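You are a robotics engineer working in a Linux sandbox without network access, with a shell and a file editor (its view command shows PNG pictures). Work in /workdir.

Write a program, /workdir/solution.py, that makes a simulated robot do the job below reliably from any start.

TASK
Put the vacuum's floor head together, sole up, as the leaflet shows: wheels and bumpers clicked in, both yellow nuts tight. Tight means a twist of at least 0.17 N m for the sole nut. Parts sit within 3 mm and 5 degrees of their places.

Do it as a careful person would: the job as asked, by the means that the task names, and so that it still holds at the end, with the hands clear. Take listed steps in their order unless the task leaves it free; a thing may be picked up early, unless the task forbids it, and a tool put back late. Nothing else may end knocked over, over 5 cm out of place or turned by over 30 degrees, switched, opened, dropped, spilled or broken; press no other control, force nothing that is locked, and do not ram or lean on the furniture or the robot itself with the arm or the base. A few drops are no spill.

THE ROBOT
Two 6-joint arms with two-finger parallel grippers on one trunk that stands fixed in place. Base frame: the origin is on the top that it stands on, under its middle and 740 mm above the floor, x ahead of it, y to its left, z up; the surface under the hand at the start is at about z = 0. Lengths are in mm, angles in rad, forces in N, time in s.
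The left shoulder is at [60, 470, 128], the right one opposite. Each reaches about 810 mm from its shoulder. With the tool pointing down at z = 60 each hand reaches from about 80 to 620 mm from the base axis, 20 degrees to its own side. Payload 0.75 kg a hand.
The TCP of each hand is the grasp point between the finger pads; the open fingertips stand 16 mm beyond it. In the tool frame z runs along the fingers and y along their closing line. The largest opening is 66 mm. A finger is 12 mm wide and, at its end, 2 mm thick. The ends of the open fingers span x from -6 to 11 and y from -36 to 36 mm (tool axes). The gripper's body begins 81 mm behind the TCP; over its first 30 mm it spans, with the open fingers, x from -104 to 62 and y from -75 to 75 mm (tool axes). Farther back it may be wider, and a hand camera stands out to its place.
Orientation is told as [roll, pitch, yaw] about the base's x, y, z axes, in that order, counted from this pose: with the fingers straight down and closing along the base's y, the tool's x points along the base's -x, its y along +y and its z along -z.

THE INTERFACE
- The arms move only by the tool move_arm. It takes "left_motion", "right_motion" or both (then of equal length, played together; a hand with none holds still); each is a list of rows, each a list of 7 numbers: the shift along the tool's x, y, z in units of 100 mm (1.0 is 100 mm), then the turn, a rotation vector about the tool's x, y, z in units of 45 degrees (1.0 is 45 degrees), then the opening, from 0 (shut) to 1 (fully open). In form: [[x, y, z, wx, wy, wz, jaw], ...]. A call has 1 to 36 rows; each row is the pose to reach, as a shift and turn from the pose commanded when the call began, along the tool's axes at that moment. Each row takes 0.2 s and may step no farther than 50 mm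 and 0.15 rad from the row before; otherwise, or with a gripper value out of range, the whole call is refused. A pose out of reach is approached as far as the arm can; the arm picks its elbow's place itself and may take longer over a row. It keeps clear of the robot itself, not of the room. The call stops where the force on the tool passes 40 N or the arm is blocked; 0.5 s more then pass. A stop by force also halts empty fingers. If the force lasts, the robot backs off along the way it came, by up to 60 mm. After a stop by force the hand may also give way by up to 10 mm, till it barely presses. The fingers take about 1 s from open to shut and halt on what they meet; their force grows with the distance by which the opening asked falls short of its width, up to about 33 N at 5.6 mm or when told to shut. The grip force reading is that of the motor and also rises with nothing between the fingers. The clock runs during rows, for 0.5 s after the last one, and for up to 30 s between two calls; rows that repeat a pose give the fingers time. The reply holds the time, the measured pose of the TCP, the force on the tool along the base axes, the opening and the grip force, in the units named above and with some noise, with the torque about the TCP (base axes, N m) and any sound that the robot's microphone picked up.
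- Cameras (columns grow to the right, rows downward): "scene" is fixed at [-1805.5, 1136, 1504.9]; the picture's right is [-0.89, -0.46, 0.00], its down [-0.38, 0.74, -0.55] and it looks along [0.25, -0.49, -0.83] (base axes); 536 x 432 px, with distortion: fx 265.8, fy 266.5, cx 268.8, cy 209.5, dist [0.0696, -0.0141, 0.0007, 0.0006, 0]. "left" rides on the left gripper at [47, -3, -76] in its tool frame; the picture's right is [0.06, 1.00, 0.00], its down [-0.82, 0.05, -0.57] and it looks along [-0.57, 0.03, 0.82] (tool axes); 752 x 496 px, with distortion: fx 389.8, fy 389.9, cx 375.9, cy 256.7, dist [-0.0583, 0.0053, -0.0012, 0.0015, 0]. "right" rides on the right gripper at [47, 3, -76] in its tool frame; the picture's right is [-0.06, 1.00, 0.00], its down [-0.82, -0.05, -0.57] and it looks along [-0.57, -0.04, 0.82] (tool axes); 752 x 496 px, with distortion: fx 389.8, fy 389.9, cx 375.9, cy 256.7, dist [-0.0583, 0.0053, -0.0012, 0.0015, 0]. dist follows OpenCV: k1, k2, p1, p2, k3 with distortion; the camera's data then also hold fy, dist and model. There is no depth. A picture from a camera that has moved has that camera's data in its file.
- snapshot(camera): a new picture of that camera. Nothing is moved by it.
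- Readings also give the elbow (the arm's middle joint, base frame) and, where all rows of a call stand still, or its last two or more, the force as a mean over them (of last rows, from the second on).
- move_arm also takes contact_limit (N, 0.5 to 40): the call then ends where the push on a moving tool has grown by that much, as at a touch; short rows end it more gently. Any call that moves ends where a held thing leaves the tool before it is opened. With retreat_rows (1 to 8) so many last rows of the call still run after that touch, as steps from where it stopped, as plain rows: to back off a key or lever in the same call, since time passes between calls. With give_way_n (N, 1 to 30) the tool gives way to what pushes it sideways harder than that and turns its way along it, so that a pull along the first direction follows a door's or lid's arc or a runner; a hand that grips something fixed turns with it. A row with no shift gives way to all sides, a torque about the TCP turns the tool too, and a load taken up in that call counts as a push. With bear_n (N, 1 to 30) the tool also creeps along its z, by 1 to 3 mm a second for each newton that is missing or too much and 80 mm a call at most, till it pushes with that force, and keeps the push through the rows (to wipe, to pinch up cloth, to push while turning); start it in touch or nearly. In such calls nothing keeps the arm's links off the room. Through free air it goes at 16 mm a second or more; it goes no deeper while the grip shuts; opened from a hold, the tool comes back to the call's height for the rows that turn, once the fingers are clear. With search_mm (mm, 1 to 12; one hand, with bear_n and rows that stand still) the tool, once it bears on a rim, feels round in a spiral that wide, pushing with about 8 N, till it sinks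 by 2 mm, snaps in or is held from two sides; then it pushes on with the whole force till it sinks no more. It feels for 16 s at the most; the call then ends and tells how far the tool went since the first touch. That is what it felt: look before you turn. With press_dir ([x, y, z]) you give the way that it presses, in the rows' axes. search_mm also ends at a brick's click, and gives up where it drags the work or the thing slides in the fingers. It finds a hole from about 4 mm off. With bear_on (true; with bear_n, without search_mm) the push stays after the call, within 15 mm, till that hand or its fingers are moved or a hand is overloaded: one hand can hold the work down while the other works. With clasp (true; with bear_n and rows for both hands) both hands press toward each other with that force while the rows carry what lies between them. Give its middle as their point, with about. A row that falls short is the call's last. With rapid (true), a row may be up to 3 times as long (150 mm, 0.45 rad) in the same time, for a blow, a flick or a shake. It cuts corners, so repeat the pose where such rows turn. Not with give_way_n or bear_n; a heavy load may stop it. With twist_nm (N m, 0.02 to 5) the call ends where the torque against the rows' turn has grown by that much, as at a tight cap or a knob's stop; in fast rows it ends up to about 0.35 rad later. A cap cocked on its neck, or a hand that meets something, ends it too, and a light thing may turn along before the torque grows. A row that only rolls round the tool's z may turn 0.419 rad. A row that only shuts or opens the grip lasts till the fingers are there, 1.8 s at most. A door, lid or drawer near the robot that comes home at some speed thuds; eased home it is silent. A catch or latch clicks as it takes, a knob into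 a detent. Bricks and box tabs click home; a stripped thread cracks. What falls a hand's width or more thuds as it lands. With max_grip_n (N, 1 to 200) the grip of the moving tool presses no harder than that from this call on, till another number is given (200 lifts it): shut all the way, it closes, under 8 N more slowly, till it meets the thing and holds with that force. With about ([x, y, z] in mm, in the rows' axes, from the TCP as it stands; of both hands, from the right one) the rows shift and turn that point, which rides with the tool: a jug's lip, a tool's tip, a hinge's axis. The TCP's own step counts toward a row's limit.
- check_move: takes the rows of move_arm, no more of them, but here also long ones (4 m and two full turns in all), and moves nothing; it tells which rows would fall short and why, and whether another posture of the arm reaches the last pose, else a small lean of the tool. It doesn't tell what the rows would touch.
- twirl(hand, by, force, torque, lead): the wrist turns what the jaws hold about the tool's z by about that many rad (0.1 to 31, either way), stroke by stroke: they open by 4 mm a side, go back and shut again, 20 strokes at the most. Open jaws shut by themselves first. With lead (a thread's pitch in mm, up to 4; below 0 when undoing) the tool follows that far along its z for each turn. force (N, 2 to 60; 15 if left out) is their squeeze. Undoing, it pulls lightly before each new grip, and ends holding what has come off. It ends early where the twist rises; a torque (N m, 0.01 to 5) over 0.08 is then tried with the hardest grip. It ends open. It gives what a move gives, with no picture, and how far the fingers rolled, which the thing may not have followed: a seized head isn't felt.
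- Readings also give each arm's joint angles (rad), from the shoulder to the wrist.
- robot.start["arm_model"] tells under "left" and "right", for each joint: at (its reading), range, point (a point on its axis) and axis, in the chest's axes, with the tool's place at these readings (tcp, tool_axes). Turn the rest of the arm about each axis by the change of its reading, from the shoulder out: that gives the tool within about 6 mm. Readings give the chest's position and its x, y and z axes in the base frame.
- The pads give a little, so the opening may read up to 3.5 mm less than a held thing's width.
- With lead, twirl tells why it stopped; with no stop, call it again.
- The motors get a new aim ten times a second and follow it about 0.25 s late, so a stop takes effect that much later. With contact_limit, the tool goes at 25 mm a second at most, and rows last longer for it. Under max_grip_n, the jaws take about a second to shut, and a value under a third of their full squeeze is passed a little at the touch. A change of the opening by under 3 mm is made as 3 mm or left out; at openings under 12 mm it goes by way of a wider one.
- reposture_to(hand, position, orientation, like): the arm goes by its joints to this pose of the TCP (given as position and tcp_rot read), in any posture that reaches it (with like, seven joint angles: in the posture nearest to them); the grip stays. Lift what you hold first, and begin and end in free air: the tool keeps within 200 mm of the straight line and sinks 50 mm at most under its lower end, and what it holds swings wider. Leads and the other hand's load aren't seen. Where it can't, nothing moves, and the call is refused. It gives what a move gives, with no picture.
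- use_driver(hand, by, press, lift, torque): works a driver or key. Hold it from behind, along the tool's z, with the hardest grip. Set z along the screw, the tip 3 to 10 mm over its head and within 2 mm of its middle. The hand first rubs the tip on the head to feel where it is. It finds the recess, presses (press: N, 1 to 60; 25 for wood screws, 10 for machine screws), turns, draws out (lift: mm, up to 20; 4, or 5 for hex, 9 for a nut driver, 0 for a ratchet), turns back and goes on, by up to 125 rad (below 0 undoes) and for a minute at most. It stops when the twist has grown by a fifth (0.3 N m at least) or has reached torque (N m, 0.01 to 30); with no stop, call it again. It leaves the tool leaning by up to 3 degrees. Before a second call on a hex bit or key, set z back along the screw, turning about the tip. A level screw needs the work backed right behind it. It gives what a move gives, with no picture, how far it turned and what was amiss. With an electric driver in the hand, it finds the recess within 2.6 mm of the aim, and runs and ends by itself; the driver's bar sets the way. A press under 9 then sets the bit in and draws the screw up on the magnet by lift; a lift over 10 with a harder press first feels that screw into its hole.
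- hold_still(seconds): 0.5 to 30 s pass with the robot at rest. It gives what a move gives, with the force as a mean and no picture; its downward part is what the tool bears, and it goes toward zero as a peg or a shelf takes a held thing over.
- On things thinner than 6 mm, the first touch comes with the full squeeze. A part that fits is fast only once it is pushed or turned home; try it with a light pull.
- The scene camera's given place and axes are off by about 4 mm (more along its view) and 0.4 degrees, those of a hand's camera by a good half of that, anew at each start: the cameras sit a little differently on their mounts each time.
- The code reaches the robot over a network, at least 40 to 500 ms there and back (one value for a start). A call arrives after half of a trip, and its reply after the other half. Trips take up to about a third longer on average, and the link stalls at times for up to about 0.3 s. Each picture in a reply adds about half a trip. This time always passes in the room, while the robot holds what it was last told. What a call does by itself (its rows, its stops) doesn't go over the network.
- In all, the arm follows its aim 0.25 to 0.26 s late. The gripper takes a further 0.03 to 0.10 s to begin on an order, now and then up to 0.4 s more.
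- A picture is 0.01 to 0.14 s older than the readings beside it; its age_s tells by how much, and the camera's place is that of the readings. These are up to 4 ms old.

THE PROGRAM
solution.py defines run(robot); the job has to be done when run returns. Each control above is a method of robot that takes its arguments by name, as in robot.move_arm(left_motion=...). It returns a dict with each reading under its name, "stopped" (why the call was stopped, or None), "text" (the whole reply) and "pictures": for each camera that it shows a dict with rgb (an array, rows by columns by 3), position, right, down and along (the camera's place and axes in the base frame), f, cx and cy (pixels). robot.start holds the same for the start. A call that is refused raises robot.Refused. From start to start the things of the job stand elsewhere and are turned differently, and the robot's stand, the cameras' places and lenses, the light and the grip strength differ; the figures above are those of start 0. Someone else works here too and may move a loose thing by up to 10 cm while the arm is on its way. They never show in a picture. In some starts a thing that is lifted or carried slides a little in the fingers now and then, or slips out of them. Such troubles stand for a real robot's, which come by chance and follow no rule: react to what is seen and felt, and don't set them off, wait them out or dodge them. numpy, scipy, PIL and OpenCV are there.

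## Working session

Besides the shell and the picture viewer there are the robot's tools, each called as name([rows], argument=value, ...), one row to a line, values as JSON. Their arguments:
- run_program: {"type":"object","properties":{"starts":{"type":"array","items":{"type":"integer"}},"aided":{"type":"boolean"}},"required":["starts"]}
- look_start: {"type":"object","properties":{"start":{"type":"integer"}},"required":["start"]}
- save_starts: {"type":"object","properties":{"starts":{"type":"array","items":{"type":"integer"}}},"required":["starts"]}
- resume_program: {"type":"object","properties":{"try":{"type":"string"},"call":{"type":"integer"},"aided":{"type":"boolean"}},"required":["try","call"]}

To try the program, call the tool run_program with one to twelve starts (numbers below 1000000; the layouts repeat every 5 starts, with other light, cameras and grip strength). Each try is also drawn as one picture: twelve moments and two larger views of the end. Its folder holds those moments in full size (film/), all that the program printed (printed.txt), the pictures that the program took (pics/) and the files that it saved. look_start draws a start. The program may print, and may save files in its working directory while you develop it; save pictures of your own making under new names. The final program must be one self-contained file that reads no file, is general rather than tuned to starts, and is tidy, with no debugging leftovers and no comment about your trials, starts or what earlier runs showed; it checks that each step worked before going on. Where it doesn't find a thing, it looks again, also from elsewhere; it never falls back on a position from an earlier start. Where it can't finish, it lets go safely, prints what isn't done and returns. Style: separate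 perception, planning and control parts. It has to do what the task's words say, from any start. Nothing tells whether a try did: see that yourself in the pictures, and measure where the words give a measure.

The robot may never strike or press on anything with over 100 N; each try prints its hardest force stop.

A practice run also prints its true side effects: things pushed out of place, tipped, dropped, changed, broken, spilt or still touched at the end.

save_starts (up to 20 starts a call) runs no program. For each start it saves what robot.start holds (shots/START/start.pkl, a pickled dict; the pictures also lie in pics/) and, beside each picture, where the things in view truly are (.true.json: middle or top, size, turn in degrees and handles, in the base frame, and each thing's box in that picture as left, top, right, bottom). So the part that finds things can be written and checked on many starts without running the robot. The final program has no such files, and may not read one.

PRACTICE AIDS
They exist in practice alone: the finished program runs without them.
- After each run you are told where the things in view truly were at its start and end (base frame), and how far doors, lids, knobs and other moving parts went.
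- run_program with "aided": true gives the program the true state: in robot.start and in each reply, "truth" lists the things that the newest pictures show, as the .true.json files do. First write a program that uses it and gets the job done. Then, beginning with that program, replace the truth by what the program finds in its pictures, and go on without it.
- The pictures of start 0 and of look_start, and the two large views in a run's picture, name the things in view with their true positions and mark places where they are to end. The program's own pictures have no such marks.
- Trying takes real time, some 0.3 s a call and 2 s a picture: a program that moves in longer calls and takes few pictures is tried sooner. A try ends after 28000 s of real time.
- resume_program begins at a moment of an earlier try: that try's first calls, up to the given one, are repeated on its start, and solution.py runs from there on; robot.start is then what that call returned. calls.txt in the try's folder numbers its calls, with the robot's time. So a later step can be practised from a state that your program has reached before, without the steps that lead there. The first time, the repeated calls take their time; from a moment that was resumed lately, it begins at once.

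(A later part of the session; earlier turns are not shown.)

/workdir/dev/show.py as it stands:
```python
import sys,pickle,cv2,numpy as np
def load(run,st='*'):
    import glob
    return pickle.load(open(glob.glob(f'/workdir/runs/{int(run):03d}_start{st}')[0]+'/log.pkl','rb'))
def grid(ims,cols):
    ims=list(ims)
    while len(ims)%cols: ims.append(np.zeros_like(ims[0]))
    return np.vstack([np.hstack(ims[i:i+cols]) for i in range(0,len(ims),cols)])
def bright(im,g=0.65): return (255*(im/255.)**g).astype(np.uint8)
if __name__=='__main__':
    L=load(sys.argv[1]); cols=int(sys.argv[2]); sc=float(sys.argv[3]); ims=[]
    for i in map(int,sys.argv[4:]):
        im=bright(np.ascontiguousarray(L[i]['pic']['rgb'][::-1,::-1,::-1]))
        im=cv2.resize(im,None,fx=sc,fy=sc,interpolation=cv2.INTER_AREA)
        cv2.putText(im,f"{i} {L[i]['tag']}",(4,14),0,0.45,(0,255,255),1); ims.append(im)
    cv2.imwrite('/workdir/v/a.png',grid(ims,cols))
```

```bash
cd /workdir && cat src/e_planning.py src/f_control.py
```

```text
# ======================================================================================
# Planning: views, holds and routes
# ======================================================================================

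SKY = 60.0
TRAY_HEIGHT = 30.0
HAND_BULK = np.array([(x, y, z) for x in np.linspace(-104, 62, 7) for y in np.linspace(-75, 75, 7) for z in (-78, -115)])
FINGER_SKIN = np.array([(x, y, FINGERTIP - back) for back in (0, 4, 8, 14, 22, 32)
                        for x in (-4 - 0.35 * back, 3, 10 + 0.2 * back) for y in (0.1 * back, 2 + 0.5 * back)])


def tool_over(point, yaw, pitch=0.0):
    """The tool pointing down; at yaw 0 its camera is on the robot's side, and pitch swings the view downward."""
    return pose(point, turn(EZ * yaw * DEG) @ turn(EY * pitch * DEG) @ FINGERS_DOWN)


def raised(place, height):
    return pose((0, 0, height)) @ place


def mirrored(side, x, y, z, yaw, pitch=0.0):
    """A pose that is told for the left hand, for either hand."""
    sign = 1 if side == "left" else -1
    return tool_over((x, sign * y, z), sign * yaw, pitch)


def rest_pose(side):
    return mirrored(side, 230, 320, 170, -45)


def meets_room(points):
    """Whether any point is in the table, the trunk, an arm's foot or the far side of the table, where other things lie."""
    x, y, z = points.T
    trunk = np.hypot(x, y) < np.where(z < 105, 56, 34)
    feet = (np.hypot(x - 60, np.abs(y) - 470) < 55) & (z < 150)
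    return bool((trunk | feet | (z < 1) | (x > 350 + 0.4 * z)).any())


def finger_points(tool, gap):
    return apply(tool, np.vstack([(FINGER_SKIN + (0, gap / 2, 0)) * (1, side, 1) for side in SIDES]))


def tool_poses(hold):
    """The tool's possible poses on a part, in the part's axes; a grip off the middle keeps the middle in view."""
    for line, sign, lean in product(hold.lines, SIDES, hold.leans):
        axes = np.c_[np.cross(EZ, sign * line), sign * line, -EZ] @ turn(EY * lean * DEG)
        if axes[:2, 0] @ hold.centre[:2] > -1 or not hold.width:
            yield pose(hold.centre - axes @ hold.pad, axes)


@dataclass
class Move:
    """What one hand is to do with a part: the tool's pose on it, its width there, and its goal in a frame's axes."""
    effort: float
    side: str
    hold: np.ndarray
    width: float
    goal: np.ndarray = None
    frame: Frame = None

    @property
    def place(self):
        return self.goal if self.frame is None else self.frame.place @ self.goal


def easiest_first(moves):
    return sorted((move for move in moves if np.isfinite(move.effort)), key=lambda move: move.effort)


class Planner:
    TABLE = np.array([(x, y, 0) for x in range(90, 331, 20) for y in range(-120, 121, 20)])
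    TIPPING_LEANS = (-48, -44, -40, -32, 24, 28, 32, 36)

    def __init__(self, world):
        self.world, self.failed = world, []

    def surroundings(self, thing):
        """Points on all the other things."""
        return np.vstack([apply(other.place, other.kind.shape.points[::8]) for other in self.world.things if other is not thing])

    def effort(self, side, tool, gap, handled):
        """How awkward a pose of the tool is: leaning, stretched, cramped, crowded, or tried in vain before."""
        hand = self.world.hands[side]
        joints, bulk = hand.joints_for(tool), apply(tool, HAND_BULK)
        margin = hand.kinematics.margin(joints)
        if margin < 1 * DEG or meets_room(bulk) or bulk[:, 2].min() < TRAY_HEIGHT:
            return np.inf
        if bulk[:, 2].min() < SKY:
            others = apply(inverse(tool), self.surroundings(handled))
            if ((others > HAND_BULK.min(0) - 3) & (others < HAND_BULK.max(0) + 3)).all(1).any():
                return np.inf
        wrist = apply(tool, -EZ * hand.kinematics.lengths[2]) - hand.kinematics.shoulder
        fingers = finger_points(tool, gap)
        near = [thing for thing in self.world.things
                if thing is not handled and np.linalg.norm((thing.place - tool)[:3, 3]) < thing.kind.shape.radius + 60]
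        crowd = sum(thing.kind.shape.contains(apply(inverse(thing.place), fingers)).sum() for thing in near)
        failures = sum(alike(tool, other, 10, 6) for other in self.failed)
        return ((angle_between(tool[:3, 2], -EZ) / (24 * DEG)) ** 2 + (max(0, np.linalg.norm(wrist) - 530) / 30) ** 2
                + (max(0, 200 - np.hypot(*wrist[:2])) / 70) ** 2 + 0.3 * (joints[5] / np.pi) ** 2
                + max(0, 1 - margin / (8 * DEG)) + 0.5 * crowd + 2 * failures)

    def carries(self, thing, takings, goals, frame=None):
        """Each way of holding a part at each of the goals, with the effort there added."""
        moves = [replace(taking, goal=goal, frame=frame) for taking, goal in product(takings, goals)]
        for move in moves:
            move.effort += self.effort(move.side, move.place @ move.hold, move.width + thing.kind.hold.play - 2, thing)
        return easiest_first(moves)

    def holds(self, kind):
        return [Move(0, side, tool, kind.hold.width) for side, tool in product(self.world.hands, tool_poses(kind.hold))]

    def tipping_holds(self, thing):
        """Holds of a toppled part that close along the line about which it has to turn, and lean far to either side."""
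        axes, shape = thing.stance[:3, :3], thing.kind.shape
        corners, middle = apply(thing.stance, shape.corners), apply(thing.stance, shape.middle)
        holds = []
        for line in [np.cross(axes[:, 2], EZ)] if abs(axes[2, 2]) < 0.9 else axes.T[:2]:
            for side, yaw, lean in product(self.world.hands, (-90, 90), self.TIPPING_LEANS):
                tool = tool_over(middle, np.arctan2(line[1], line[0]) / DEG + yaw, lean) @ pose(4 * EZ - TIPS)
                tool = raised(tool, max(0, corners[:, 2].min() + 3 - finger_points(tool, 0)[:, 2].min()))
                holds.append(Move(0, side, inverse(thing.stance) @ tool, np.ptp(corners @ tool[:3, 1])))
        return [hold for hold in holds if hold.width < WIDEST - 6]

    def takings(self, thing, holds):
        """The ways in which a part can be, or is, in a hand."""
        if thing.held:
            return [Move(0, side, inverse(thing.stance) @ hand.tool.place, hand.gap + 1)
                    for side, hand in self.world.hands.items() if thing.parent is hand.tool]
        return self.carries(thing, holds, [thing.stance])

    def free_spots(self, thing):
        """A few places on the bare table that both hands reach well."""
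        free = self.TABLE[cdist(self.TABLE[:, :2], self.surroundings(thing)[:, :2]).min(1) > thing.kind.shape.radius + 14]
        shoulders = [hand.kinematics.shoulder for hand in self.world.hands.values()]
        spots = []
        for spot in free[np.argsort(cdist(free, shoulders).max(1))]:
            if all(np.linalg.norm(spot - other) > 30 for other in spots):
                spots.append(spot)
        return spots[:8]

    def detours(self, thing, takings, goals):
        """The ways to stand a part on the table so that it is easy to bring to a goal from there."""
        kind, moves = thing.kind, []
        onward = easiest_first(move for hold in self.holds(kind)
                               for move in self.carries(thing, [hold], goals, self.world.shell)[:1])
        for spot, yaw in product(self.free_spots(thing), range(0, 360, 45)):
            stand = kind.lying(turn(EZ * yaw * DEG), spot)
            for later in self.carries(thing, onward[:12], [stand])[:1]:
                moves += [replace(move, effort=move.effort + later.effort + kind.detour)
                          for move in self.carries(thing, takings, [stand])]
        return moves

    def rightings(self, thing):
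        """The ways to turn a toppled part and set it down so that it tips onto its foot or, from its head, onto its side."""
        moves, spots = [], self.free_spots(thing)
        upended = thing.stance[2, 2] < -0.5 or thing.held
        for taking, yaw, lean in product(self.takings(thing, self.tipping_holds(thing)), range(0, 360, 30), self.TIPPING_LEANS):
            axes = tool_over(EZ, yaw, lean)[:3, :3] @ taking.hold[:3, :3].T
            tilt = angle_between(axes[:, 2], EZ) / DEG
            if tilt < 19 or upended and 70 < tilt < 110:
                moves += self.carries(thing, [replace(taking, effort=taking.effort + tilt / 4)],
                                      [thing.kind.lying(axes, spot) for spot in spots])
        return easiest_first(moves)

    def moves(self, thing, seat):
        """The ways to bring a part to its seat or, where that is awkward, to stand it where it is easier to take."""
        kind, goals = thing.kind, twins_of(thing.kind, pose(seat))
        takings = self.takings(thing, self.holds(kind))
        fitting = [taking for taking in takings if abs(taking.width - kind.hold.width) < 5 and taking.hold[2, 2] < -0.75]
        moves = self.carries(thing, fitting, goals, self.world.shell)
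        if takings and min((move.effort for move in moves), default=np.inf) > kind.detour:
            moves += self.detours(thing, takings, goals)
        return easiest_first(moves) or self.rightings(thing)

    def side_of(self, seat):
        """The hand at whose end of the shell a seat lies."""
        where = apply(self.world.shell.place, [seat, np.multiply(seat, (-1, 1, 1))])
        return "left" if where[0, 1] > where[1, 1] else "right"

    def steadyings(self, end):
        """The ways to hold down one end of the sole plate, leaning outward with the hand's short side turned inward."""
        plate, = self.world.all_of(PLATE)
        hold = Hold((112 * end, 18, 6.5), ALL_ROUND[2:5], 0, TIPS, (-18, 18))
        moves = [move for move in self.touches(plate, hold, [self.side_of(hold.centre)]) if (end * move.hold[0, [0, 2]] < 0).all()]
        return sorted(moves, key=lambda move: move.effort + abs(move.hold[1, 0]))

    def touches(self, thing, hold, sides=("left", "right")):
        """The ways to set the fingers on a part that lies in its seat."""
        moves = [Move(0, side, tool, hold.width, pose(thing.seat), self.world.shell)
                 for side, tool in product(sides, tool_poses(hold))]
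        for move in moves:
            move.effort = self.effort(move.side, move.place @ move.hold, hold.width, thing)
        return easiest_first(moves)


def line_of_joints(hand, start, goal, stride):
    """Joint readings along the straight line between two poses, begun and ended gently, the roll kept in its range."""
    first, last = hand.joints_for(start), hand.joints_for(goal)
    shares = np.linspace(0, 1, 25)
    path = []
    for share in shares:
        along = unit((1 - share) * start[:3, 2] + share * goal[:3, 2])
        across = unit(np.cross(start[:3, 1], along))
        joints = hand.joints_for(pose((1 - share) * start[:3, 3] + share * goal[:3, 3],
                                      np.c_[across, np.cross(along, across), along]))
        path.append(np.r_[joints[:5], (1 - share) * first[5] + share * last[5]])
    tools = [hand.kinematics.forward(joints) for joints in path]
    steps = np.array([offset(a, b) for a, b in zip(tools, tools[1:])])
    rows = np.r_[0, np.maximum(np.linalg.norm(steps[:, :3], axis=1) / stride,
                               np.linalg.norm(steps[:, 3:], axis=1) / 0.115).cumsum()] + 1e-6 * shares
    count = int(rows[-1] + 2.5)
    paces = np.minimum(np.minimum(np.arange(count), np.arange(count)[::-1]) + 1, 2.5).cumsum()
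    return np.array([np.interp(paces / paces[-1] * rows[-1], rows, column) for column in np.transpose(path)]).T


def aloft(tool, underside):
    """The tool raised till these points of it are above everything on the table."""
    return raised(tool, max(0, SKY - apply(tool, underside)[:, 2].min()))


def routes(hand, goal, underside):
    """Ways to a pose that pass over everything on the table and round the trunk."""
    start = hand.tool.place
    first, last = aloft(start, underside), aloft(goal, underside)
    height = max(first[2, 3], last[2, 3])
    ways = [[first, last]]
    for x, y in [(210, 190), (200, 260), (230, 90), (170, 200)]:
        spot = mirrored(hand.side, x, y, height, 0)[:3, 3]
        ways.append([first, pose(spot, start[:3, :3]), pose(spot, goal[:3, :3]), last])
    for way in ways:
        stops = [start, *way, goal]
        legs = [line_of_joints(hand, a, b, 18 if np.linalg.norm((a - b)[:2, 3]) < 1 else 36)
                for a, b in zip(stops, stops[1:]) if not np.allclose(a, b) or b is last]
        path = np.vstack(legs)
        tools = [hand.kinematics.forward(joints + hand.joints.errors) for joints in path]
        between = [tool for tool in tools if min(np.abs((tool - end)[:2] * (60, 60, 60, 1)).max() for end in (start, goal)) > 12]
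        if way is ways[-1] or not any(meets_room(apply(tool, np.vstack([underside, HAND_BULK]))) for tool in between):
            yield path


# ======================================================================================
# Control: moving soft arms with friction to where the world says that they have to be
# ======================================================================================

class Mishap(Exception):
    """A step didn't come out as it should."""


class Arm:
    """Sag and friction leave each joint short of its order, so orders lead the wanted angles."""

    STIFFNESS = np.array([43, 265, 227, 78, 37, 10.4]) * 1000

    def __init__(self, robot, world, side):
        self.robot, self.world, self.side = robot, world, side
        self.hand = world.hands[side]
        self.kinematics = self.hand.kinematics
        self.opening, self.partner, self.trims = min(self.hand.gap, WIDEST), None, np.zeros((2, 6))
        self.order, self.adrift = self.kinematics.forward(self.joints), True

    @property
    def joints(self):
        return self.hand.joints.read

    @property
    def tool(self):
        return self.hand.tool.place

    @property
    def load(self):
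        return next((thing for thing in self.world.things if thing.parent is self.hand.tool), None)

    def lead(self, joints, ways=0):
        """By how much an order has to lead for each joint to get there going up (1), down (-1), or to stay (0)."""
        upper, fore, _ = self.kinematics.lengths
        forearm = fore * np.sin(joints[1] + joints[2])
        reach = upper * np.sin(joints[1]) + forearm
        lean = np.sin(joints[1] + joints[2] + joints[4])
        sag = np.array([0, 0.0029 * reach, 0.0012 * forearm, 0, 0.6 * lean, 0]) * DEG
        friction = np.array([0.12, 0.12 + 0.0022 * reach, 0.35, 0.14, 0.12, 0.13]) * DEG
        return ways * friction - sag + (1 + ways) / 2 * self.trims[0] + (1 - ways) / 2 * self.trims[1]

    def rows(self, orders):
        rows, before = [], np.zeros(3)
        for joints in orders:
            step = offset(self.order, self.kinematics.forward(joints))
            before = min(step[3:], step[3:] - 2 * np.pi * unit(step[3:]), key=lambda v: np.linalg.norm(v - before))
            rows.append([*map(float, step[:3] / 100), *map(float, before / (45 * DEG)), self.opening / WIDEST])
        return rows

    def allows(self, path):
        some = path[np.unique(np.linspace(0, len(path) - 1, 30).round().astype(int))]
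        try:
            return "fall short" not in self.robot.check_move(**{self.side + "_motion": self.rows(some)})["text"]
        except self.robot.Refused:
            return False

    def play(self, rows, order):
        """Plays rows that end at this order. A stop makes both arms hold whatever pose they have."""
        try:
            reply = self.robot.move_arm(**{self.side + "_motion": rows})
        except self.robot.Refused as refusal:
            raise Mishap(f"the {self.side} arm refused a move: {refusal}") from None
        self.world.follow(reply)
        self.order = order
        if reply["stopped"] or "out of reach" in reply["text"]:
            for arm in (self, self.partner):
                arm.order, arm.adrift = arm.kinematics.forward(arm.joints + arm.lead(arm.joints)), True
            raise Mishap(f"the {self.side} arm: {reply['stopped'] or 'out of reach'}")
        return reply

    def send(self, orders):
        for first in range(0, len(orders), 36):
            batch = orders[first:first + 36]
            self.play(self.rows(batch), self.kinematics.forward(batch[-1]))

    def anchor(self):
        """Rows count from the pose last ordered; this makes that pose known again. It needs free air."""
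        tool = self.kinematics.forward(self.joints + self.lead(self.joints))
        angles = Rotation.from_matrix(tool[:3, :3] @ FINGERS_DOWN).as_euler("xyz")
        try:
            self.world.follow(self.robot.reposture_to(hand=self.side, position=tool[:3, 3].tolist(),
                                                      orientation=angles.tolist(), like=self.hand.posture))
            self.order, self.adrift = tool, False
        except self.robot.Refused:
            self.adrift = True

    def follow(self, path, least=0.02 * DEG):
        """Moves along joint readings and ends with an order that pulls no further; tells which way each joint went."""
        orders, reached, ways = [], self.joints, np.zeros(6)
        for joints in path:
            moving = np.abs(joints - reached) > least
            ways, reached = np.where(moving, np.sign(joints - reached), ways), np.where(moving, joints, reached)
            orders.append(joints + self.lead(joints, ways))
        self.send(orders + orders[-1:] * 2 + [path[-1] + self.lead(path[-1])])
        return ways

    def underside(self):
        """Points of the fingers and of what they hold, in the tool's axes."""
        fingers, load = finger_points(np.eye(4), max(self.hand.gap, self.opening)), self.load
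        return fingers if load is None else np.vstack([fingers, apply(load.local, load.kind.shape.points[::4])])

    def route_to(self, goal):
        return next((path for path in routes(self.hand, goal, self.underside()) if self.allows(path)), None)

    def rise(self):
        """Goes straight up into free air."""
        if not alike(self.tool, aloft(self.tool, self.underside()), 3, 1):
            self.glide(aloft(self.tool, self.underside()))
        if self.adrift:
            self.anchor()

    def travel(self, goal):
        if self.adrift:
            self.rise()
        path = self.route_to(goal)
        if path is None:
            raise Mishap(f"the {self.side} arm has no way to {goal[:3, 3].round()}")
        self.follow(path)

    def take_turn(self):
        """Has the other arm leave the middle of the table."""
        if not alike(self.partner.tool, rest_pose(self.partner.side), 30, 20):
            self.partner.travel(rest_pose(self.partner.side))
        return self

    def glide(self, goal, stride=8):
        self.follow(line_of_joints(self.hand, self.tool, goal, stride))

    def settle(self, joints, within, point=TIPS):
        """Nudges the joints that are off until a point of the tool is so near its goal; height counts less."""
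        rates = self.kinematics.rates(joints, point) * np.array([1, 1, 0.4, 25, 25, 60])[:, None]
        trims, errors = self.trims, []
        for count in range(16):
            errors.append(np.linalg.norm(rates @ (joints - self.joints)))
            if errors[-1] < within * (1 + 0.08 * count):
                return
            if count > 5 and min(errors) > 2.5:
                self.trims = trims
                raise Mishap(f"something is in the way of the {self.side} hand")
            ways = self.follow([joints], least=0.4 * within / np.linalg.norm(rates, axis=0))
            short = np.clip(joints - self.joints, -0.3 * DEG, 0.3 * DEG)
            self.trims = np.clip(self.trims + 0.25 * short * [ways > 0, ways < 0], -0.9 * DEG, 0.9 * DEG)

    def bear_down(self, joints, force):
        """Presses the fingertips down from these joint readings, and keeps pressing."""
        bend = -force * self.kinematics.rates(joints, TIPS)[2] / self.STIFFNESS
        first, last = self.kinematics.solve(self.order), joints + self.lead(joints) + bend
        self.send([first + share * wrap(last - first) for share in (0.4, 0.7, 1, 1, 1, 1, 1)])

    def roll(self, angle, pace):
        """Rolls the tool alone to this reading of its last joint; tells the twist that it is left with, in N m."""
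        by = angle - self.kinematics.solve(self.order)[5]
        count = int(abs(by) / pace) + 1
        rows = [[0, 0, 0, 0, 0, float(by * min(1, row / count) / (45 * DEG)), self.opening / WIDEST]
                for row in range(1, count + 3)]
        reply = self.play(rows, nudged(self.order, by * np.eye(6)[5]))
        by_lag = (angle - self.joints[5]) * self.STIFFNESS[5] / 1000
        return (by_lag - self.tool[:3, 2] @ reply[self.side + "_ft_torque"]) / 2

    def set_jaws(self, opening):
        self.opening = float(np.clip(opening, 0, WIDEST))
        self.play([[0, 0, 0, 0, 0, 0, self.opening / WIDEST]] * 2, self.order)
```

```bash
cd /workdir && cat build.py dev/wrap.py dev/lib.py dev/ed.py lg.sh; ls dev
```

```text
import sys,glob,base64,argparse
p=argparse.ArgumentParser(); p.add_argument('--final',action='store_true'); p.add_argument('--resume'); p.add_argument('--stop'); p.add_argument('--main'); a=p.parse_args()
s=''.join(open(f).read() for f in sorted(glob.glob('/workdir/src/*.py')))
if not a.final:
    s+=open('/workdir/dev/wrap.py').read()
    s+=f"STOP={(a.stop[:-1],a.stop[-1]=='+') if a.stop else None!r}\n"
    s+=f"RESUME={(int(a.resume[-8:-4]),base64.b64encode(open(a.resume,'rb').read())) if a.resume else None!r}\n"
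    if a.main: s+=open(a.main).read()
compile(s,'solution.py','exec'); open('/workdir/solution.py','w').write(s)

# ---------------------------------------------------------------- dev wrapper
import pickle,time,io,os,traceback,builtins
np.set_printoptions(precision=2,suppress=True,linewidth=200)
_L=open('log.txt','w'); _S=dict(n=0,t=0,views=[],moves=[],cur=None,t0=time.time())
def log(*a): builtins.print(f"[{_S['n']}]",*a,file=_L,flush=True)
def print(*a): log('PRINT',*a); builtins.print(_S['n'],*[str(x)[:110] for x in a])
def pp(T): return f"({T[0,3]:.1f},{T[1,3]:.1f},{T[2,3]:.1f}|"+",".join(f"{a:.1f}" for a in Rotation.from_matrix(T[:3,:3]).as_euler('xyz',True))+")"
class _Robot:
    def __init__(s,r): s._r=r; s.start=r.start; s.Refused=r.Refused
    def __getattr__(s,name):
        def call(**k):
            try: r=getattr(s._r,name)(**k)
            except s.Refused as e: _S['n']+=1; log('REFUSED',name,e); raise
            _S['n']+=1; t=r.get('text',''); _S['t']=r.get('time',_S['t'])
            if name=='check_move':
                if 'fall short' in t: log('check',t[:230].replace('\n',' '))
            elif name=='snapshot': _S['truth']=r.get('truth')
            else:
                _S['now']=r.get('truth'); side=_S['side']=k.get('hand') or ([x[:-7] for x in k if x.endswith('_motion')]+[_S.get('side','right')])[0]
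                extra=' | '.join(l for l in t.split('\n') if l and not l.startswith(('left_','right_','chest','time','left joints','right joints')))
                log(' ',name[:4],side[0],len(k.get(side+'_motion',())),f"t={_S['t']:.0f}",np.array(r[side+'_position']),'F',np.array(r[side+'_wrist_force']).round(0),'Tz',r[side+'_ft_torque'][2],'gap',r[side+'_finger_gap'],r[side+'_gripper_force'],extra[:400])
            return r
        return call
def _flush():
    c=_S['cur']
    if c is None: return
    im=(255*(c['data']['rgb'][::-1,::-1,::-1]/255.)**.7).astype(np.uint8).copy()
    for px,ok in c.pop('px'):
        for q in (751,495)-px: cv2.circle(im,(int(q[0]*16),int(q[1]*16)),5,(0,255,0) if ok else (0,0,255),-1,cv2.LINE_AA,4)
    cv2.putText(im,str(c['n']),(4,22),0,.8,(0,255,255),2); cv2.imwrite(f"o{c['n']:04d}.jpg",im,[1,90])
    c['data']={**c['data'],'rgb':cv2.imencode('.png',c['data']['rgb'])[1]}
    pickle.dump(c,open(f"v{c['n']:04d}.pkl",'wb')); _S['cur']=None
class _P(pickle.Pickler):
    def persistent_id(s,o):
        if isinstance(o,_Robot): return 'robot'
        if isinstance(o,Kind): return [k for k,v in globals().items() if v is o][0]
        if isinstance(o,type) and o.__name__ in ('World','Filter','Frame','Joints','Thing','Hand','Arm','Planner','Assembly','Kinematics','Move','Scout','Fitter') : return o.__name__
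def _dumps(o): f=io.BytesIO(); _P(f).dump(o); return f.getvalue()
def _wrap(cls,name):
    def deco(f):
        old=getattr(cls,name); setattr(cls,name,lambda s,*a,**k:f(old,s,*a,**k))
    return deco
@_wrap(View,'__init__')
def _(old,s,world,hand,data):
    _flush(); old(s,world,hand,data); _S['cur']=dict(n=_S['n'],side=hand.side,data=data,px=[],world=_dumps(world),truth=_S.get('truth')); _S['m']=[]
@_wrap(View,'fit')
def _(old,s,*a,**k):
    r=old(s,*a,**k); _S['m'].append(round(float(r.merit),2)); return r
def _draw(s,t,ok): _S['cur']['px'].append((Outline(s.picture,t.kind.shape,inverse(s.camera.place)@t.place,s.screens(t)).pixels,ok))
@_wrap(View,'track')
def _(old,s,t,*a,**k):
    _S['m']=[]; b=inverse(s.camera.place)@t.place; r=old(s,t,*a,**k)
    if t.kind is not FINGERS and max(_S['m'],default=0)>0:
        log('   track',t.kind.name,r,_S['m'],pp(t.local),'d',offset(b,inverse(s.camera.place)@t.place)/np.repeat((1,DEG),3)); _draw(s,t,r)
    return r
@_wrap(View,'discover')
def _(old,s,kind,*a,**k):
    _S['m']=[]; t0=time.time(); b=list(s.world.things); old(s,kind,*a,**k); r=[t for t in s.world.things if t not in b]; log('   discover',kind.name,_S['m'],[pp(t.place) for t in r],f'{time.time()-t0:.1f}s')
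    for t in r: _draw(s,t,True)
    return r
@_wrap(Arm,'follow')
def _(old,s,path,*a,**k):
    b=s.joints; g=s.trims.copy(); r=old(s,path,*a,**k)
    _S['moves'].append(dict(n=_S['n'],side=s.side,before=b,path=np.array(path),orders=_S['orders'],after=s.joints,load=s.load and s.load.kind.name,gains=g))
    if len(path)==1: log('     nudge',(path[-1]-b)/DEG,'->',(path[-1]-s.joints)/DEG)
    return r
@_wrap(Arm,'send')
def _(old,s,orders,*a,**k): _S['orders']=np.array(orders); return old(s,orders,*a,**k)
@_wrap(Arm,'roll')
def _(old,s,*a,**k):
    r=old(s,*a,**k)
    if s.opening==0: log(f'twist {r:.2f} at {s.joints[5]/DEG:.0f} gap {s.hand.gap}',*[(t['centre'],t['yaw']) for t in _S.get('now') or [] if ('nut' in t['name'] and np.linalg.norm(t['centre']-s.tool[:3,3])<40) or 'shell' in t['name']])
    return r
@_wrap(Fitter,'choose')
def _(old,s,moves,*a,**k):
    log('options',np.array([o.effort for o in moves[:6]])); r=old(s,moves,*a,**k); m=r[1]; log('choose',m.side,round(float(m.effort),2),pp(m.hold),pp(m.goal),'seat' if m.frame else 'TABLE'); return r
@_wrap(Fitter,'dip')
def _(old,s,arm,*a,**k):
    old(s,arm,*a,**k); t=arm.load; m=_S['moves'][-1]; h=arm.hand
    def rel(q):
        P=inverse(s.world.shell.place)@h.kinematics.forward(q+h.joints.errors)@h.tool.local@t.local
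        x=min(t.kind.seats,key=lambda x:np.linalg.norm(x-P[:3,3])); return (P[:3,3]-x-(0,0,t.kind.rim)).round(2).tolist()
    log('DIP',t.kind.name,arm.side,rel(m['before']),rel(m['after']))
@_wrap(Assembly,'fill')
def _(old,s,kind,seat,*a,**k):
    open(f"ck{_S['n']:04d}.pkl",'wb').write(_dumps(s)); log('=== FIT',kind.name,seat,f"real {time.time()-_S['t0']:.0f}s",*[h.joints.errors/DEG for h in s.world.hands.values()])
    if (kind.name,seat[0]>0)==STOP: raise SystemExit
    r=old(s,kind,seat,*a,**k)
    if s.part and s.world.shell: m=s.world.misfit(s.part,seat); log('RESULT',r,kind.name,m[0].round(1),round(m[1]/DEG,1))
    return r
def run(robot):
    robot=_Robot(robot)
    try:
        if RESUME:
            import base64
            class U(pickle.Unpickler):
                def persistent_load(s,k): return robot if k=='robot' else globals()[k]
            job=U(io.BytesIO(base64.b64decode(RESUME[1]))).load(); _S['n']=RESUME[0]
        else: job=Assembly(robot)
        MAIN(job)
    except SystemExit: pass
    except BaseException: log(traceback.format_exc()); builtins.print(traceback.format_exc()[-160:])
    _flush(); pickle.dump(_S['moves'],open('moves.pkl','wb')); open(f"ck{_S['n']:04d}.pkl",'wb').write(_dumps(job)); log('END',f"real {time.time()-_S['t0']:.0f}s cpu {time.process_time():.0f}s")
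def MAIN(job): job.build()
import sys,glob,time,pickle
sys.path.insert(0,'/workdir/dev')
from show import load,grid,bright
for _f in sorted(glob.glob('/workdir/src/*.py')): exec(compile(open(_f).read(),_f,'exec'))
np.set_printoptions(precision=2,suppress=True,linewidth=190)
def overlay(view,things,scale=1):
    im=bright(view.picture.rgb[::-1,::-1,::-1].astype(np.uint8)); im=cv2.resize(im,None,fx=scale,fy=scale,interpolation=cv2.INTER_AREA)
    for t in things:
        o=Outline(view.picture,t.kind.shape,inverse(view.camera.place)@t.place,view.screens(t))
        for q in ((751,495)-o.pixels+.5)*scale-.5: cv2.circle(im,(int(q[0]*16),int(q[1]*16)),6,(0,255,0),-1,cv2.LINE_AA,4)
    return im
def pp(T): return f"({T[0,3]:.1f},{T[1,3]:.1f},{T[2,3]:.1f}|"+",".join(f"{a:.1f}" for a in Rotation.from_matrix(T[:3,:3]).as_euler('xyz',True))+")"
import io
def rundir(run,st='*'): return sorted(glob.glob(f'/workdir/runs/{int(run):03d}_start{st}'))[0]
def loads(b,robot=None):
    class U(pickle.Unpickler):
        def persistent_load(s,k): return robot if k=='robot' else globals()[k]
    return U(io.BytesIO(b)).load()
def ck(run,n,st='*'): return loads(open(rundir(run,st)+f'/ck{n:04d}.pkl','rb').read())
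def vw(run,n,st='*'):
    c=pickle.load(open(rundir(run,st)+f'/v{n:04d}.pkl','rb')); c['data']['rgb']=cv2.imdecode(c['data']['rgb'],1); W=loads(c['world']); v=View(W,W.hands[c['side']],c['data']); v.c=c; return v
Thing.merit=1.0
Thing.fallen=False
def ed(f,*pairs):
    import glob
    p=f if '/' in f else glob.glob(f'/workdir/src/{f}_*.py')[0]; s=open(p).read()
    for a,b in zip(pairs[::2],pairs[1::2]):
        if isinstance(a,tuple):
            i=s.index(a[0]); j=s.index(a[1],i+1) if a[1] else len(s); s=s[:i]+b+s[j:]
        else:
            assert a in s,('missing',a); s=s.replace(a,b)
    open(p,'w').write(s)
#!/bin/bash
# lg.sh run from to [grep pattern] ; run may be 012 or 012_start3
f=$(ls -d /workdir/runs/$1* | head -1)/log.txt
awk -v a=$2 -v b=$3 -F'[][]' '{n=$2+0; if($0!~/^\[/) n=m; m=n; if(n>=a && n<=b) print}' $f | grep -E "${4:-.}" | sed -E 's/ +/ /g; s/\[ /[/g; s/\. / /g; s/\.\]/]/g; s/-0\.0([,|)])/0\1/g; s/bearing //; s/brush //; s/True //' | cut -c1-${5:-230}
a_geometry.py
base.py
base2.py
c_picture_old.py
e1.py
e2.py
e3.py
e4.py
ed.py
fr.py
kin.py
lib.py
m1.py
m2.py
mfit.py
mont.py
nut.py
refine.py
show.py
sm.py
tri.py
truth.py
tw.py
wrap.py
zb.py
```

```bash
cd /workdir && cat src/c_picture.py; cat dev/sm.py dev/truth.py ov.py; ls runs | tail -30; nproc
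```

```text
# ======================================================================================
# Perception: pictures, and the fitting of known shapes to their edges
# ======================================================================================

HUES = {PURPLE: (280, 40, 0.12), TEAL: (177, 30, 0.25), YELLOW: (47, 16, 0.35), RED: (2, 15, 0.35)}


def ramp(values, low, high):
    return np.clip((values - low) / (high - low), 0, 1)


class Picture:
    """One picture of a hand camera. Poses here are told in the camera's axes."""

    def __init__(self, data):
        self.rgb = np.ascontiguousarray(data["rgb"], np.float32)
        self.focal = np.array([data["f"], data.get("fy", data["f"])], float)
        self.centre = np.array([data["cx"], data["cy"]], float)
        self.distortion = np.array(data.get("dist", np.zeros(5)), float)
        self.size = np.array(self.rgb.shape[1::-1])
        smooth = cv2.GaussianBlur(self.rgb, (0, 0), 0.8)
        self.slopes = [cv2.Sobel(smooth, cv2.CV_32F, 1 - k, k) / 8 for k in (0, 1)]
        grain = np.median(np.linalg.norm(self.slopes[0][::3, ::3], axis=2))
        self.faint = np.float32(0.4 + 1.5 * grain) + 0.025 * cv2.GaussianBlur(self.rgb.mean(2), (0, 0), 3)

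    def project(self, points):
        x, y = (points[..., :2] / np.maximum(points[..., 2:], 1.0)).clip(-1.6, 1.6).T
        k1, k2, p1, p2, k3 = self.distortion
        r2 = x * x + y * y
        gain = 1 + r2 * (k1 + r2 * (k2 + r2 * k3))
        bent = [x * gain + 2 * p1 * x * y + p2 * (r2 + 2 * x * x), y * gain + p1 * (r2 + 2 * y * y) + 2 * p2 * x * y]
        return np.array(bent).T * self.focal + self.centre

    def rays(self, pixels):
        flat = (np.asarray(pixels, float).reshape(-1, 1, 2) - self.centre) / self.focal
        flat = cv2.undistortPoints(flat, np.eye(3), self.distortion)[:, 0]
        return unit(np.c_[flat, np.ones(len(flat))])

    def shows(self, points, screens):
        """Which points lie within the frame and behind none of the screens, each a shape with its pose."""
        pixels = self.project(points)
        shown = (points[:, 2] > 20) & ((pixels > 3) & (pixels < self.size - 4)).all(1)
        for shape, place in screens:
            if shown.any():
                back = inverse(place)
                shown[shown] = ~shape.hides(back[:3, 3], apply(back, points[shown]))
        return shown

    @staticmethod
    def sample(image, pixels):
        pixels = pixels.astype(np.float32)
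        return cv2.remap(image, pixels[..., 0], pixels[..., 1], cv2.INTER_LINEAR)

    @cached_property
    def colour_maps(self):
        """For each colour: how much each pixel looks like it, judged against the grey of the surroundings."""
        smooth = cv2.GaussianBlur(self.rgb, (0, 0), 1.1)
        some = smooth[::4, ::4].reshape(-1, 3)
        greys = some[np.argsort(np.ptp(some, axis=1) / (some.max(1) + 1))[:len(some) * 3 // 4]]
        white = np.median(greys[greys.mean(1) >= np.median(greys.mean(1))], axis=0) + 1
        hue, saturation, value = cv2.split(cv2.cvtColor(smooth / white + 0.02, cv2.COLOR_RGB2HSV))
        maps = {colour: ramp(np.abs(wrap(hue - middle, 360)), width, width / 2) * ramp(saturation, least, least + 0.15)
                for colour, (middle, width, least) in HUES.items()}
        grey = ramp(saturation, 0.3, 0.2)
        ground = (grey * ramp(value, 0.55, 0.75) * ramp(value, 1.5, 1.3) + 1e-3)[::8, ::8]
        level = cv2.GaussianBlur(ground * value[::8, ::8], (0, 0), 7) / cv2.GaussianBlur(ground, (0, 0), 7)
        brightness = value / cv2.resize(level, self.rgb.shape[1::-1])
        warmth = saturation * np.cos((hue - 38) * np.float32(DEG))
        maps[PALE] = ramp(brightness + 4 * warmth, 1.15, 1.45) * grey
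        maps[DARK] = ramp(brightness, 0.87, 0.72) * (1 - np.maximum(maps[PURPLE], maps[TEAL]))
        return maps

    @cached_property
    def gates(self):
        """For each colour: where an edge of a body of that colour may lie."""
        return np.array([0.1 + 0.9 * cv2.dilate(self.colour_maps[colour], np.ones((7, 7))) if colour in HUES
                         else np.ones_like(self.faint) for colour in range(PLAIN + 1)], np.float32)

    @cached_property
    def edge_maps(self):
        """For eight directions: how clearly an edge of that direction passes near each pixel."""
        gx, gy = self.slopes
        xx, xy, yy = (gx * gx).sum(2), (gx * gy).sum(2), (gy * gy).sum(2)
        direction = 0.5 * np.arctan2(2 * xy, xx - yy)
        clarity = (xx + yy) / (xx + yy + 4 * self.faint ** 2)
        maps = [clarity * cv2.pow(np.cos(direction - np.float32(k * np.pi / 8)), 12) for k in range(8)]
        maps = [cv2.GaussianBlur(cv2.dilate(m, np.ones((3, 3))), (0, 0), 1.2) for m in maps]
        return np.array([m - 0.7 * cv2.blur(m, (21, 21)) for m in maps])

    def cells(self, pixels):
        whole = pixels.round().astype(int).clip(0, self.size - 1)
        return whole[..., 1], whole[..., 0]

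    def edges_near(self, pixels, normals, colours, reach, keep=4):
        """Distances along the normals to the clearest edges, and their clarity from 0 to 1."""
        steps = np.arange(-reach - 1, reach + 2)
        tangents = normals[:, ::-1] * (1, -1)
        line = pixels[:, None] + steps[None, :, None] * normals[:, None]
        gx, gy = (sum(self.sample(slope, line + side * tangents[:, None]) for side in (-1.5, 0, 1.5)) / 3
                  for slope in self.slopes)
        across = np.linalg.norm(gx * normals[:, :1, None] + gy * normals[:, 1:, None], axis=2)
        along = np.linalg.norm(gx * tangents[:, :1, None] + gy * tangents[:, 1:, None], axis=2)[:, 1:-1]
        before, peak, after = across[:, :-2], across[:, 1:-1], across[:, 2:]
        rows, columns = self.cells(line[:, 1:-1])
        faint = self.faint[rows, columns]
        clarity = peak ** 2 / (peak ** 2 + faint ** 2) * (0.5 + 0.5 * peak / (peak + 4 * faint))
        clarity *= (peak > before) & (peak >= after) & (along < 0.6 * peak) & (peak > 0.5 * faint)
        clarity *= self.gates[colours[:, None], rows, columns]
        where = steps[1:-1] + (0.5 * (after - before) / np.maximum(2 * peak - before - after, 1e-6)).clip(-0.5, 0.5)
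        best = np.argsort(-clarity, axis=1)[:, :keep]
        return np.take_along_axis(where, best, 1), np.take_along_axis(clarity, best, 1)


class Outline:
    """The edge points that a shape at some pose would show in a picture."""

    def __init__(self, picture, shape, place, screens):
        self.picture = picture
        chosen = shape.seen_from(inverse(place)[:3, 3])
        chosen = chosen[picture.shows(apply(place, shape.points[chosen]), screens)]
        self.points, self.tangents = shape.points[chosen], shape.tangents[chosen]
        self.lengths, self.colours = shape.lengths[chosen], shape.colours[chosen]
        self.pixels, self.normals, self.weights = self.drawn(place)

    def drawn(self, place):
        pixels = self.picture.project(apply(place, self.points))
        run = (self.picture.project(apply(place, self.points + 0.1 * self.tangents)) - pixels) * 10
        weights = np.minimum(np.linalg.norm(run, axis=1) * self.lengths / 5, 1.5)
        return pixels, unit(run)[:, ::-1] * (1, -1), weights

    def shifts(self, place):
        """How far each point has moved across its edge at another pose, in pixels."""
        return ((self.picture.project(apply(place, self.points)) - self.pixels) * self.normals).sum(1)

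    def rates(self, place):
        return np.array([self.shifts(nudged(place, step)) / 1e-4 for step in 1e-4 * np.eye(6)]).T


class Fit:
    """A shape's pose fitted to a picture, under a guess with a covariance (its spread).

    match is the share of the outline that lies on edges, amount the outline's length; information and pull
    are the curvature and the slope of the picture's own evidence at the fitted pose."""

    def __init__(self, picture, shape, guess, spread, start, screens, widths=(3.0, 1.5, 0.8)):
        self.place, self.match, self.amount, self.extent, self.focus = start, 0.0, 0.0, 1.0, np.zeros(3)
        self.information, self.pull = np.zeros((6, 6)), np.zeros(6)
        belief = np.linalg.inv(spread)
        for width in widths:
            outline = Outline(picture, shape, self.place, screens)
            if outline.weights.sum() < 6:
                self.match = 0.0
                break
            where, clarity = picture.edges_near(outline.pixels, outline.normals, outline.colours, int(3 * width) + 1)
            rates = outline.rates(self.place)
            for _ in range(6):
                gaps = where - outline.shifts(self.place)[:, None]
                likeness = clarity * np.exp(-0.5 * (gaps / width) ** 2)
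                shares = clarity * likeness / (likeness.sum(1, keepdims=True) + 0.15)
                shares *= outline.weights[:, None] / (1.2 + 0.4 * width) ** 2
                self.information = rates.T @ (rates * shares.sum(1, keepdims=True))
                pull = rates.T @ (shares * gaps).sum(1)
                step = np.linalg.solve(self.information + belief, pull + belief @ offset(self.place, guess))
                self.place = nudged(self.place, step)
                self.pull = pull - self.information @ step
            self.amount = outline.weights.sum()
            self.match = outline.weights @ (clarity * np.exp(-0.5 * (gaps / 1.2) ** 2)).max(1) / self.amount
            self.extent, self.focus = np.ptp(outline.pixels, axis=0).max() + 1, outline.points.mean(0)
        away = offset(guess, self.place)
        self.merit = self.match * self.amount / (self.amount + 10) - 0.003 * away @ belief @ away


def likely_poses(picture, shape, guess, spread, screens, count):
    """Scans the poses that the spread allows; gives the few whose outline meets most edges."""
    outline = Outline(picture, shape, guess, screens)
    if len(outline.points) < 8:
        return []
    random = np.random.default_rng(0)
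    some = random.permutation(len(outline.points))[:260]
    middle = outline.points.mean(0)
    tries = [guess] + [nudged(guess, step) for step in random.multivariate_normal(np.zeros(6), spread, 60)]
    moves = picture.project(np.array([apply(place, outline.points[some]) for place in tries])) - outline.pixels[some]
    reach = int(np.clip(3.2 * moves.mean(1).std(0).max(), 6, 70))
    warp = (moves - moves.mean(1, keepdims=True)).std()
    edges, gates = (sliding_window_view(np.pad(maps, ((0, 0), (reach, reach), (reach, reach))),
                                        (2 * reach + 1,) * 2, axis=(1, 2))[..., ::2, ::2]
                    for maps in (picture.edge_maps, picture.gates))
    found = []
    for place, move in zip(tries[:int(np.clip(4 * warp ** 2, 1, 61))], moves):
        pixels, normals, weights = (values[some] for values in outline.drawn(place))
        rows, columns = picture.cells(pixels - move.mean(0))
        directions = (np.arctan2(normals[:, 1], normals[:, 0]) * 8 / np.pi).round().astype(int) % 8
        votes = (edges[directions, rows, columns] + 0.2) * gates[outline.colours[some], rows, columns]
        scores = np.tensordot((weights / weights.sum()).astype(np.float32), votes, 1)
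        peaks = np.argwhere(scores == cv2.dilate(scores, np.ones((5, 5))))
        for row, column in peaks[np.argsort(-scores[tuple(peaks.T)])[:3]]:
            centre = apply(place, middle)
            goal = picture.project(centre) - move.mean(0) + (2 * column - reach, 2 * row - reach)
            shift = picture.rays(goal)[0] * np.linalg.norm(centre) - centre
            found.append((scores[row, column], pose(shift) @ place))
    chosen = []
    for _, place in sorted(found, key=lambda item: -item[0])[:30]:
        pixels = picture.project(apply(place, outline.points[some]))
        if all(np.abs(pixels - other).mean() > 2.5 for _, other in chosen):
            chosen.append((place, pixels))
    return [place for place, _ in chosen[:count]]


def fit_shape(picture, shape, guess, spread, screens, count=3):
    """The best fit within the spread: a wide scan, then a narrow one round its result."""
    best = Fit(picture, shape, guess, spread, guess, screens)
    for scale, tries in ((1, count), (0.15, 2)):
        starts = likely_poses(picture, shape, guess if scale == 1 else best.place, scale * spread, screens, tries)
        best = max([best] + [Fit(picture, shape, guess, spread, start, screens) for start in starts], key=lambda fit: fit.merit)
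    again = Fit(picture, shape, guess, spread, best.place, screens, widths=(1.5, 1.0, 0.8))
    return again if again.merit > best.merit - 0.005 else best


def colours_agree(picture, kind, place, screens):
    """Whether what shows of a part at this pose has the part's colours."""
    for colour, least in kind.colours.items():
        points = apply(place, kind.shape.probes[colour])
        points = points[picture.shows(points, screens)]
        if len(points) > 10 and picture.colour_maps[colour][picture.cells(picture.project(points))].mean() < least:
            return False
    return True


def poses_by_colour(picture, kind, camera, lie, spots, screens, count):
    """The few poses, among these spots and all turns about the upright, at which a part's colours fit best.

    lie is its pose at the spot (0, 0); camera, spots and the result are in the base frame."""
    back, shape, main = inverse(camera), kind.shape, next(iter(kind.colours))
    coarse = np.stack(np.meshgrid(*(np.arange(4, size + 4, 8) for size in picture.size)), axis=-1)
    free = picture.shows(150 * picture.rays(coarse), screens).reshape(coarse.shape[:2])
    free[[0, -1]] = free[:, [0, -1]] = False

    def share(colour, points, unseen):
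        rows, columns = picture.cells(picture.project(apply(back, spots[:, None] + points)))
        likeness = picture.colour_maps[colour] if colour == main else picture.gates[colour] - 0.1
        return np.where(free[rows // 8, columns // 8], likeness[rows, columns], unseen).mean(1)

    middle = apply(lie, shape.middle)
    spots = spots[picture.shows(apply(back, spots + middle) + shape.radius / 2 * EZ, [])]
    if not len(spots):
        return []
    if shape.radius < 40:
        spots = spots[share(main, ring(middle, 4, sides=4), 0) > 0.3]
        around = share(main, ring(middle, shape.radius + 5, sides=12), 0.3)
    else:
        spots = spots[::3][share(main, ring(middle, 22, sides=8), 0.2)[::3] > 0.15]
        around = 0
    if not len(spots):
        return []
    found = []
    for yaw in np.arange(0, 2 * np.pi / (kind.twins if lie[2, 2] > 0.99 and kind is not ROLL else 1), 8 / shape.radius):
        place = flat_pose(0, 0, 0, yaw) @ lie
        shares = [share(colour, apply(place, shape.probes[colour][:60]), least / 2) for colour, least in kind.colours.items()]
        scores = (shares[0] - around) * np.prod([0.5 + 0.5 * ramp(part, 0, 2 * least)
                                                 for part, least in zip(shares, kind.colours.values())], axis=0)
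        found += [(scores[k], pose(spots[k]) @ place) for k in np.argsort(-scores)[:40] if scores[k] > 0.15]
    chosen = []
    for _, place in sorted(found, key=lambda item: -item[0]):
        steps = [offset(other, place) for other in chosen]
        close = [step for step in steps if np.linalg.norm(step[:3]) < shape.radius]
        if len(close) < 3 and all(np.linalg.norm(step[3:]) > 30 * DEG or np.linalg.norm(step[:3]) > 25 for step in close):
            chosen.append(place)
        if len(chosen) == count:
            break
    return chosen


# sm.py RUN : jumps, low merits, prints, final truth misfit per start
import sys,re,glob,pickle,numpy as np
for d in sorted(glob.glob(f'/workdir/runs/{sys.argv[1]}*'),key=lambda d:int(d.split('start')[1])):
    L=open(d+'/log.txt').read().split('\n'); out=[]; on=False; dips={}
    for l in L:
        on|='=== FIT' in l
        m=re.match(r'\[(\d+)\] +track (.+?) (True|False) \[(.*?)\] \((.*?)\) d \[(.*)\]',l)
        if m and on:
            x=np.array(m[6].split(),float); k=m[2].split()[-1]
            if k in('wheel','roll'): x[3]=0
            if np.linalg.norm(x[:3])>(5 if k=='shell' else 3) or np.linalg.norm(x[3:])>4: out.append(f"{m[1]}:{k} {np.linalg.norm(x[:3]):.0f}mm {np.linalg.norm(x[3:]):.0f}d")
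        m=re.match(r'\[\d+\] DIP (\S+ )?(\S+) (left|right)',l)
        if m: dips[m[2]]=dips.get(m[2],0)+1
        m=re.match(r'\[(\d+)\].*heard: (.*)',l)
        if m and m[2].strip()!='snap': out.append(f'{m[1]}:HEARD {m[2][:30]}')
    print(d.split('start')[1],'dips',*dips.values(),'snaps',sum('heard: snap' in l for l in L),'|','; '.join(out[:14]))
import pickle,glob,sys
for n in sys.argv[2:]:
    c=pickle.load(open(glob.glob(f'/workdir/runs/{sys.argv[1]}*')[0]+f'/v{int(n):04d}.pkl','rb'))
    print(n)
    for t in c['truth']:
        if any(w in t['name'] for w in ('shell','wheel','bumper','roll','nut','plate','block')) and 'tray' not in t['name']: print('  ',{k:v for k,v in t.items() if k not in('box','size')})
import sys,glob,cv2,numpy as np
sys.path.insert(0,'/workdir/dev'); from show import grid
d=sorted(glob.glob(f'/workdir/runs/{sys.argv[1]}*'))[0]; cols=int(sys.argv[2]); sc=float(sys.argv[3].rstrip('c')); ims=[]
for n in sys.argv[4:]:
    im=cv2.imread(f'{d}/o{int(n):04d}.jpg')
    if sys.argv[3].endswith('c'): im=im[176:,176:576].copy(); cv2.putText(im,n,(4,18),0,.6,(0,255,255),1)
    ims.append(cv2.resize(im,None,fx=sc,fy=sc,interpolation=cv2.INTER_AREA if sc<1 else cv2.INTER_CUBIC))
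cv2.imwrite('/workdir/v/a.png',grid(ims,cols))
014_start0
015_start0
016_start0
017_start0
018_start0
019_start0
020_start0
021_start0
022_start1
022_start2
023_start1
023_start3
024_start4
024_start5
024_start6
024_start7
024_start8
024_start9
025_start10
025_start11
025_start12
025_start13
025_start14
025_start15
025_start16
025_start17
025_start18
025_start19
025_start20
025_start8
2
```

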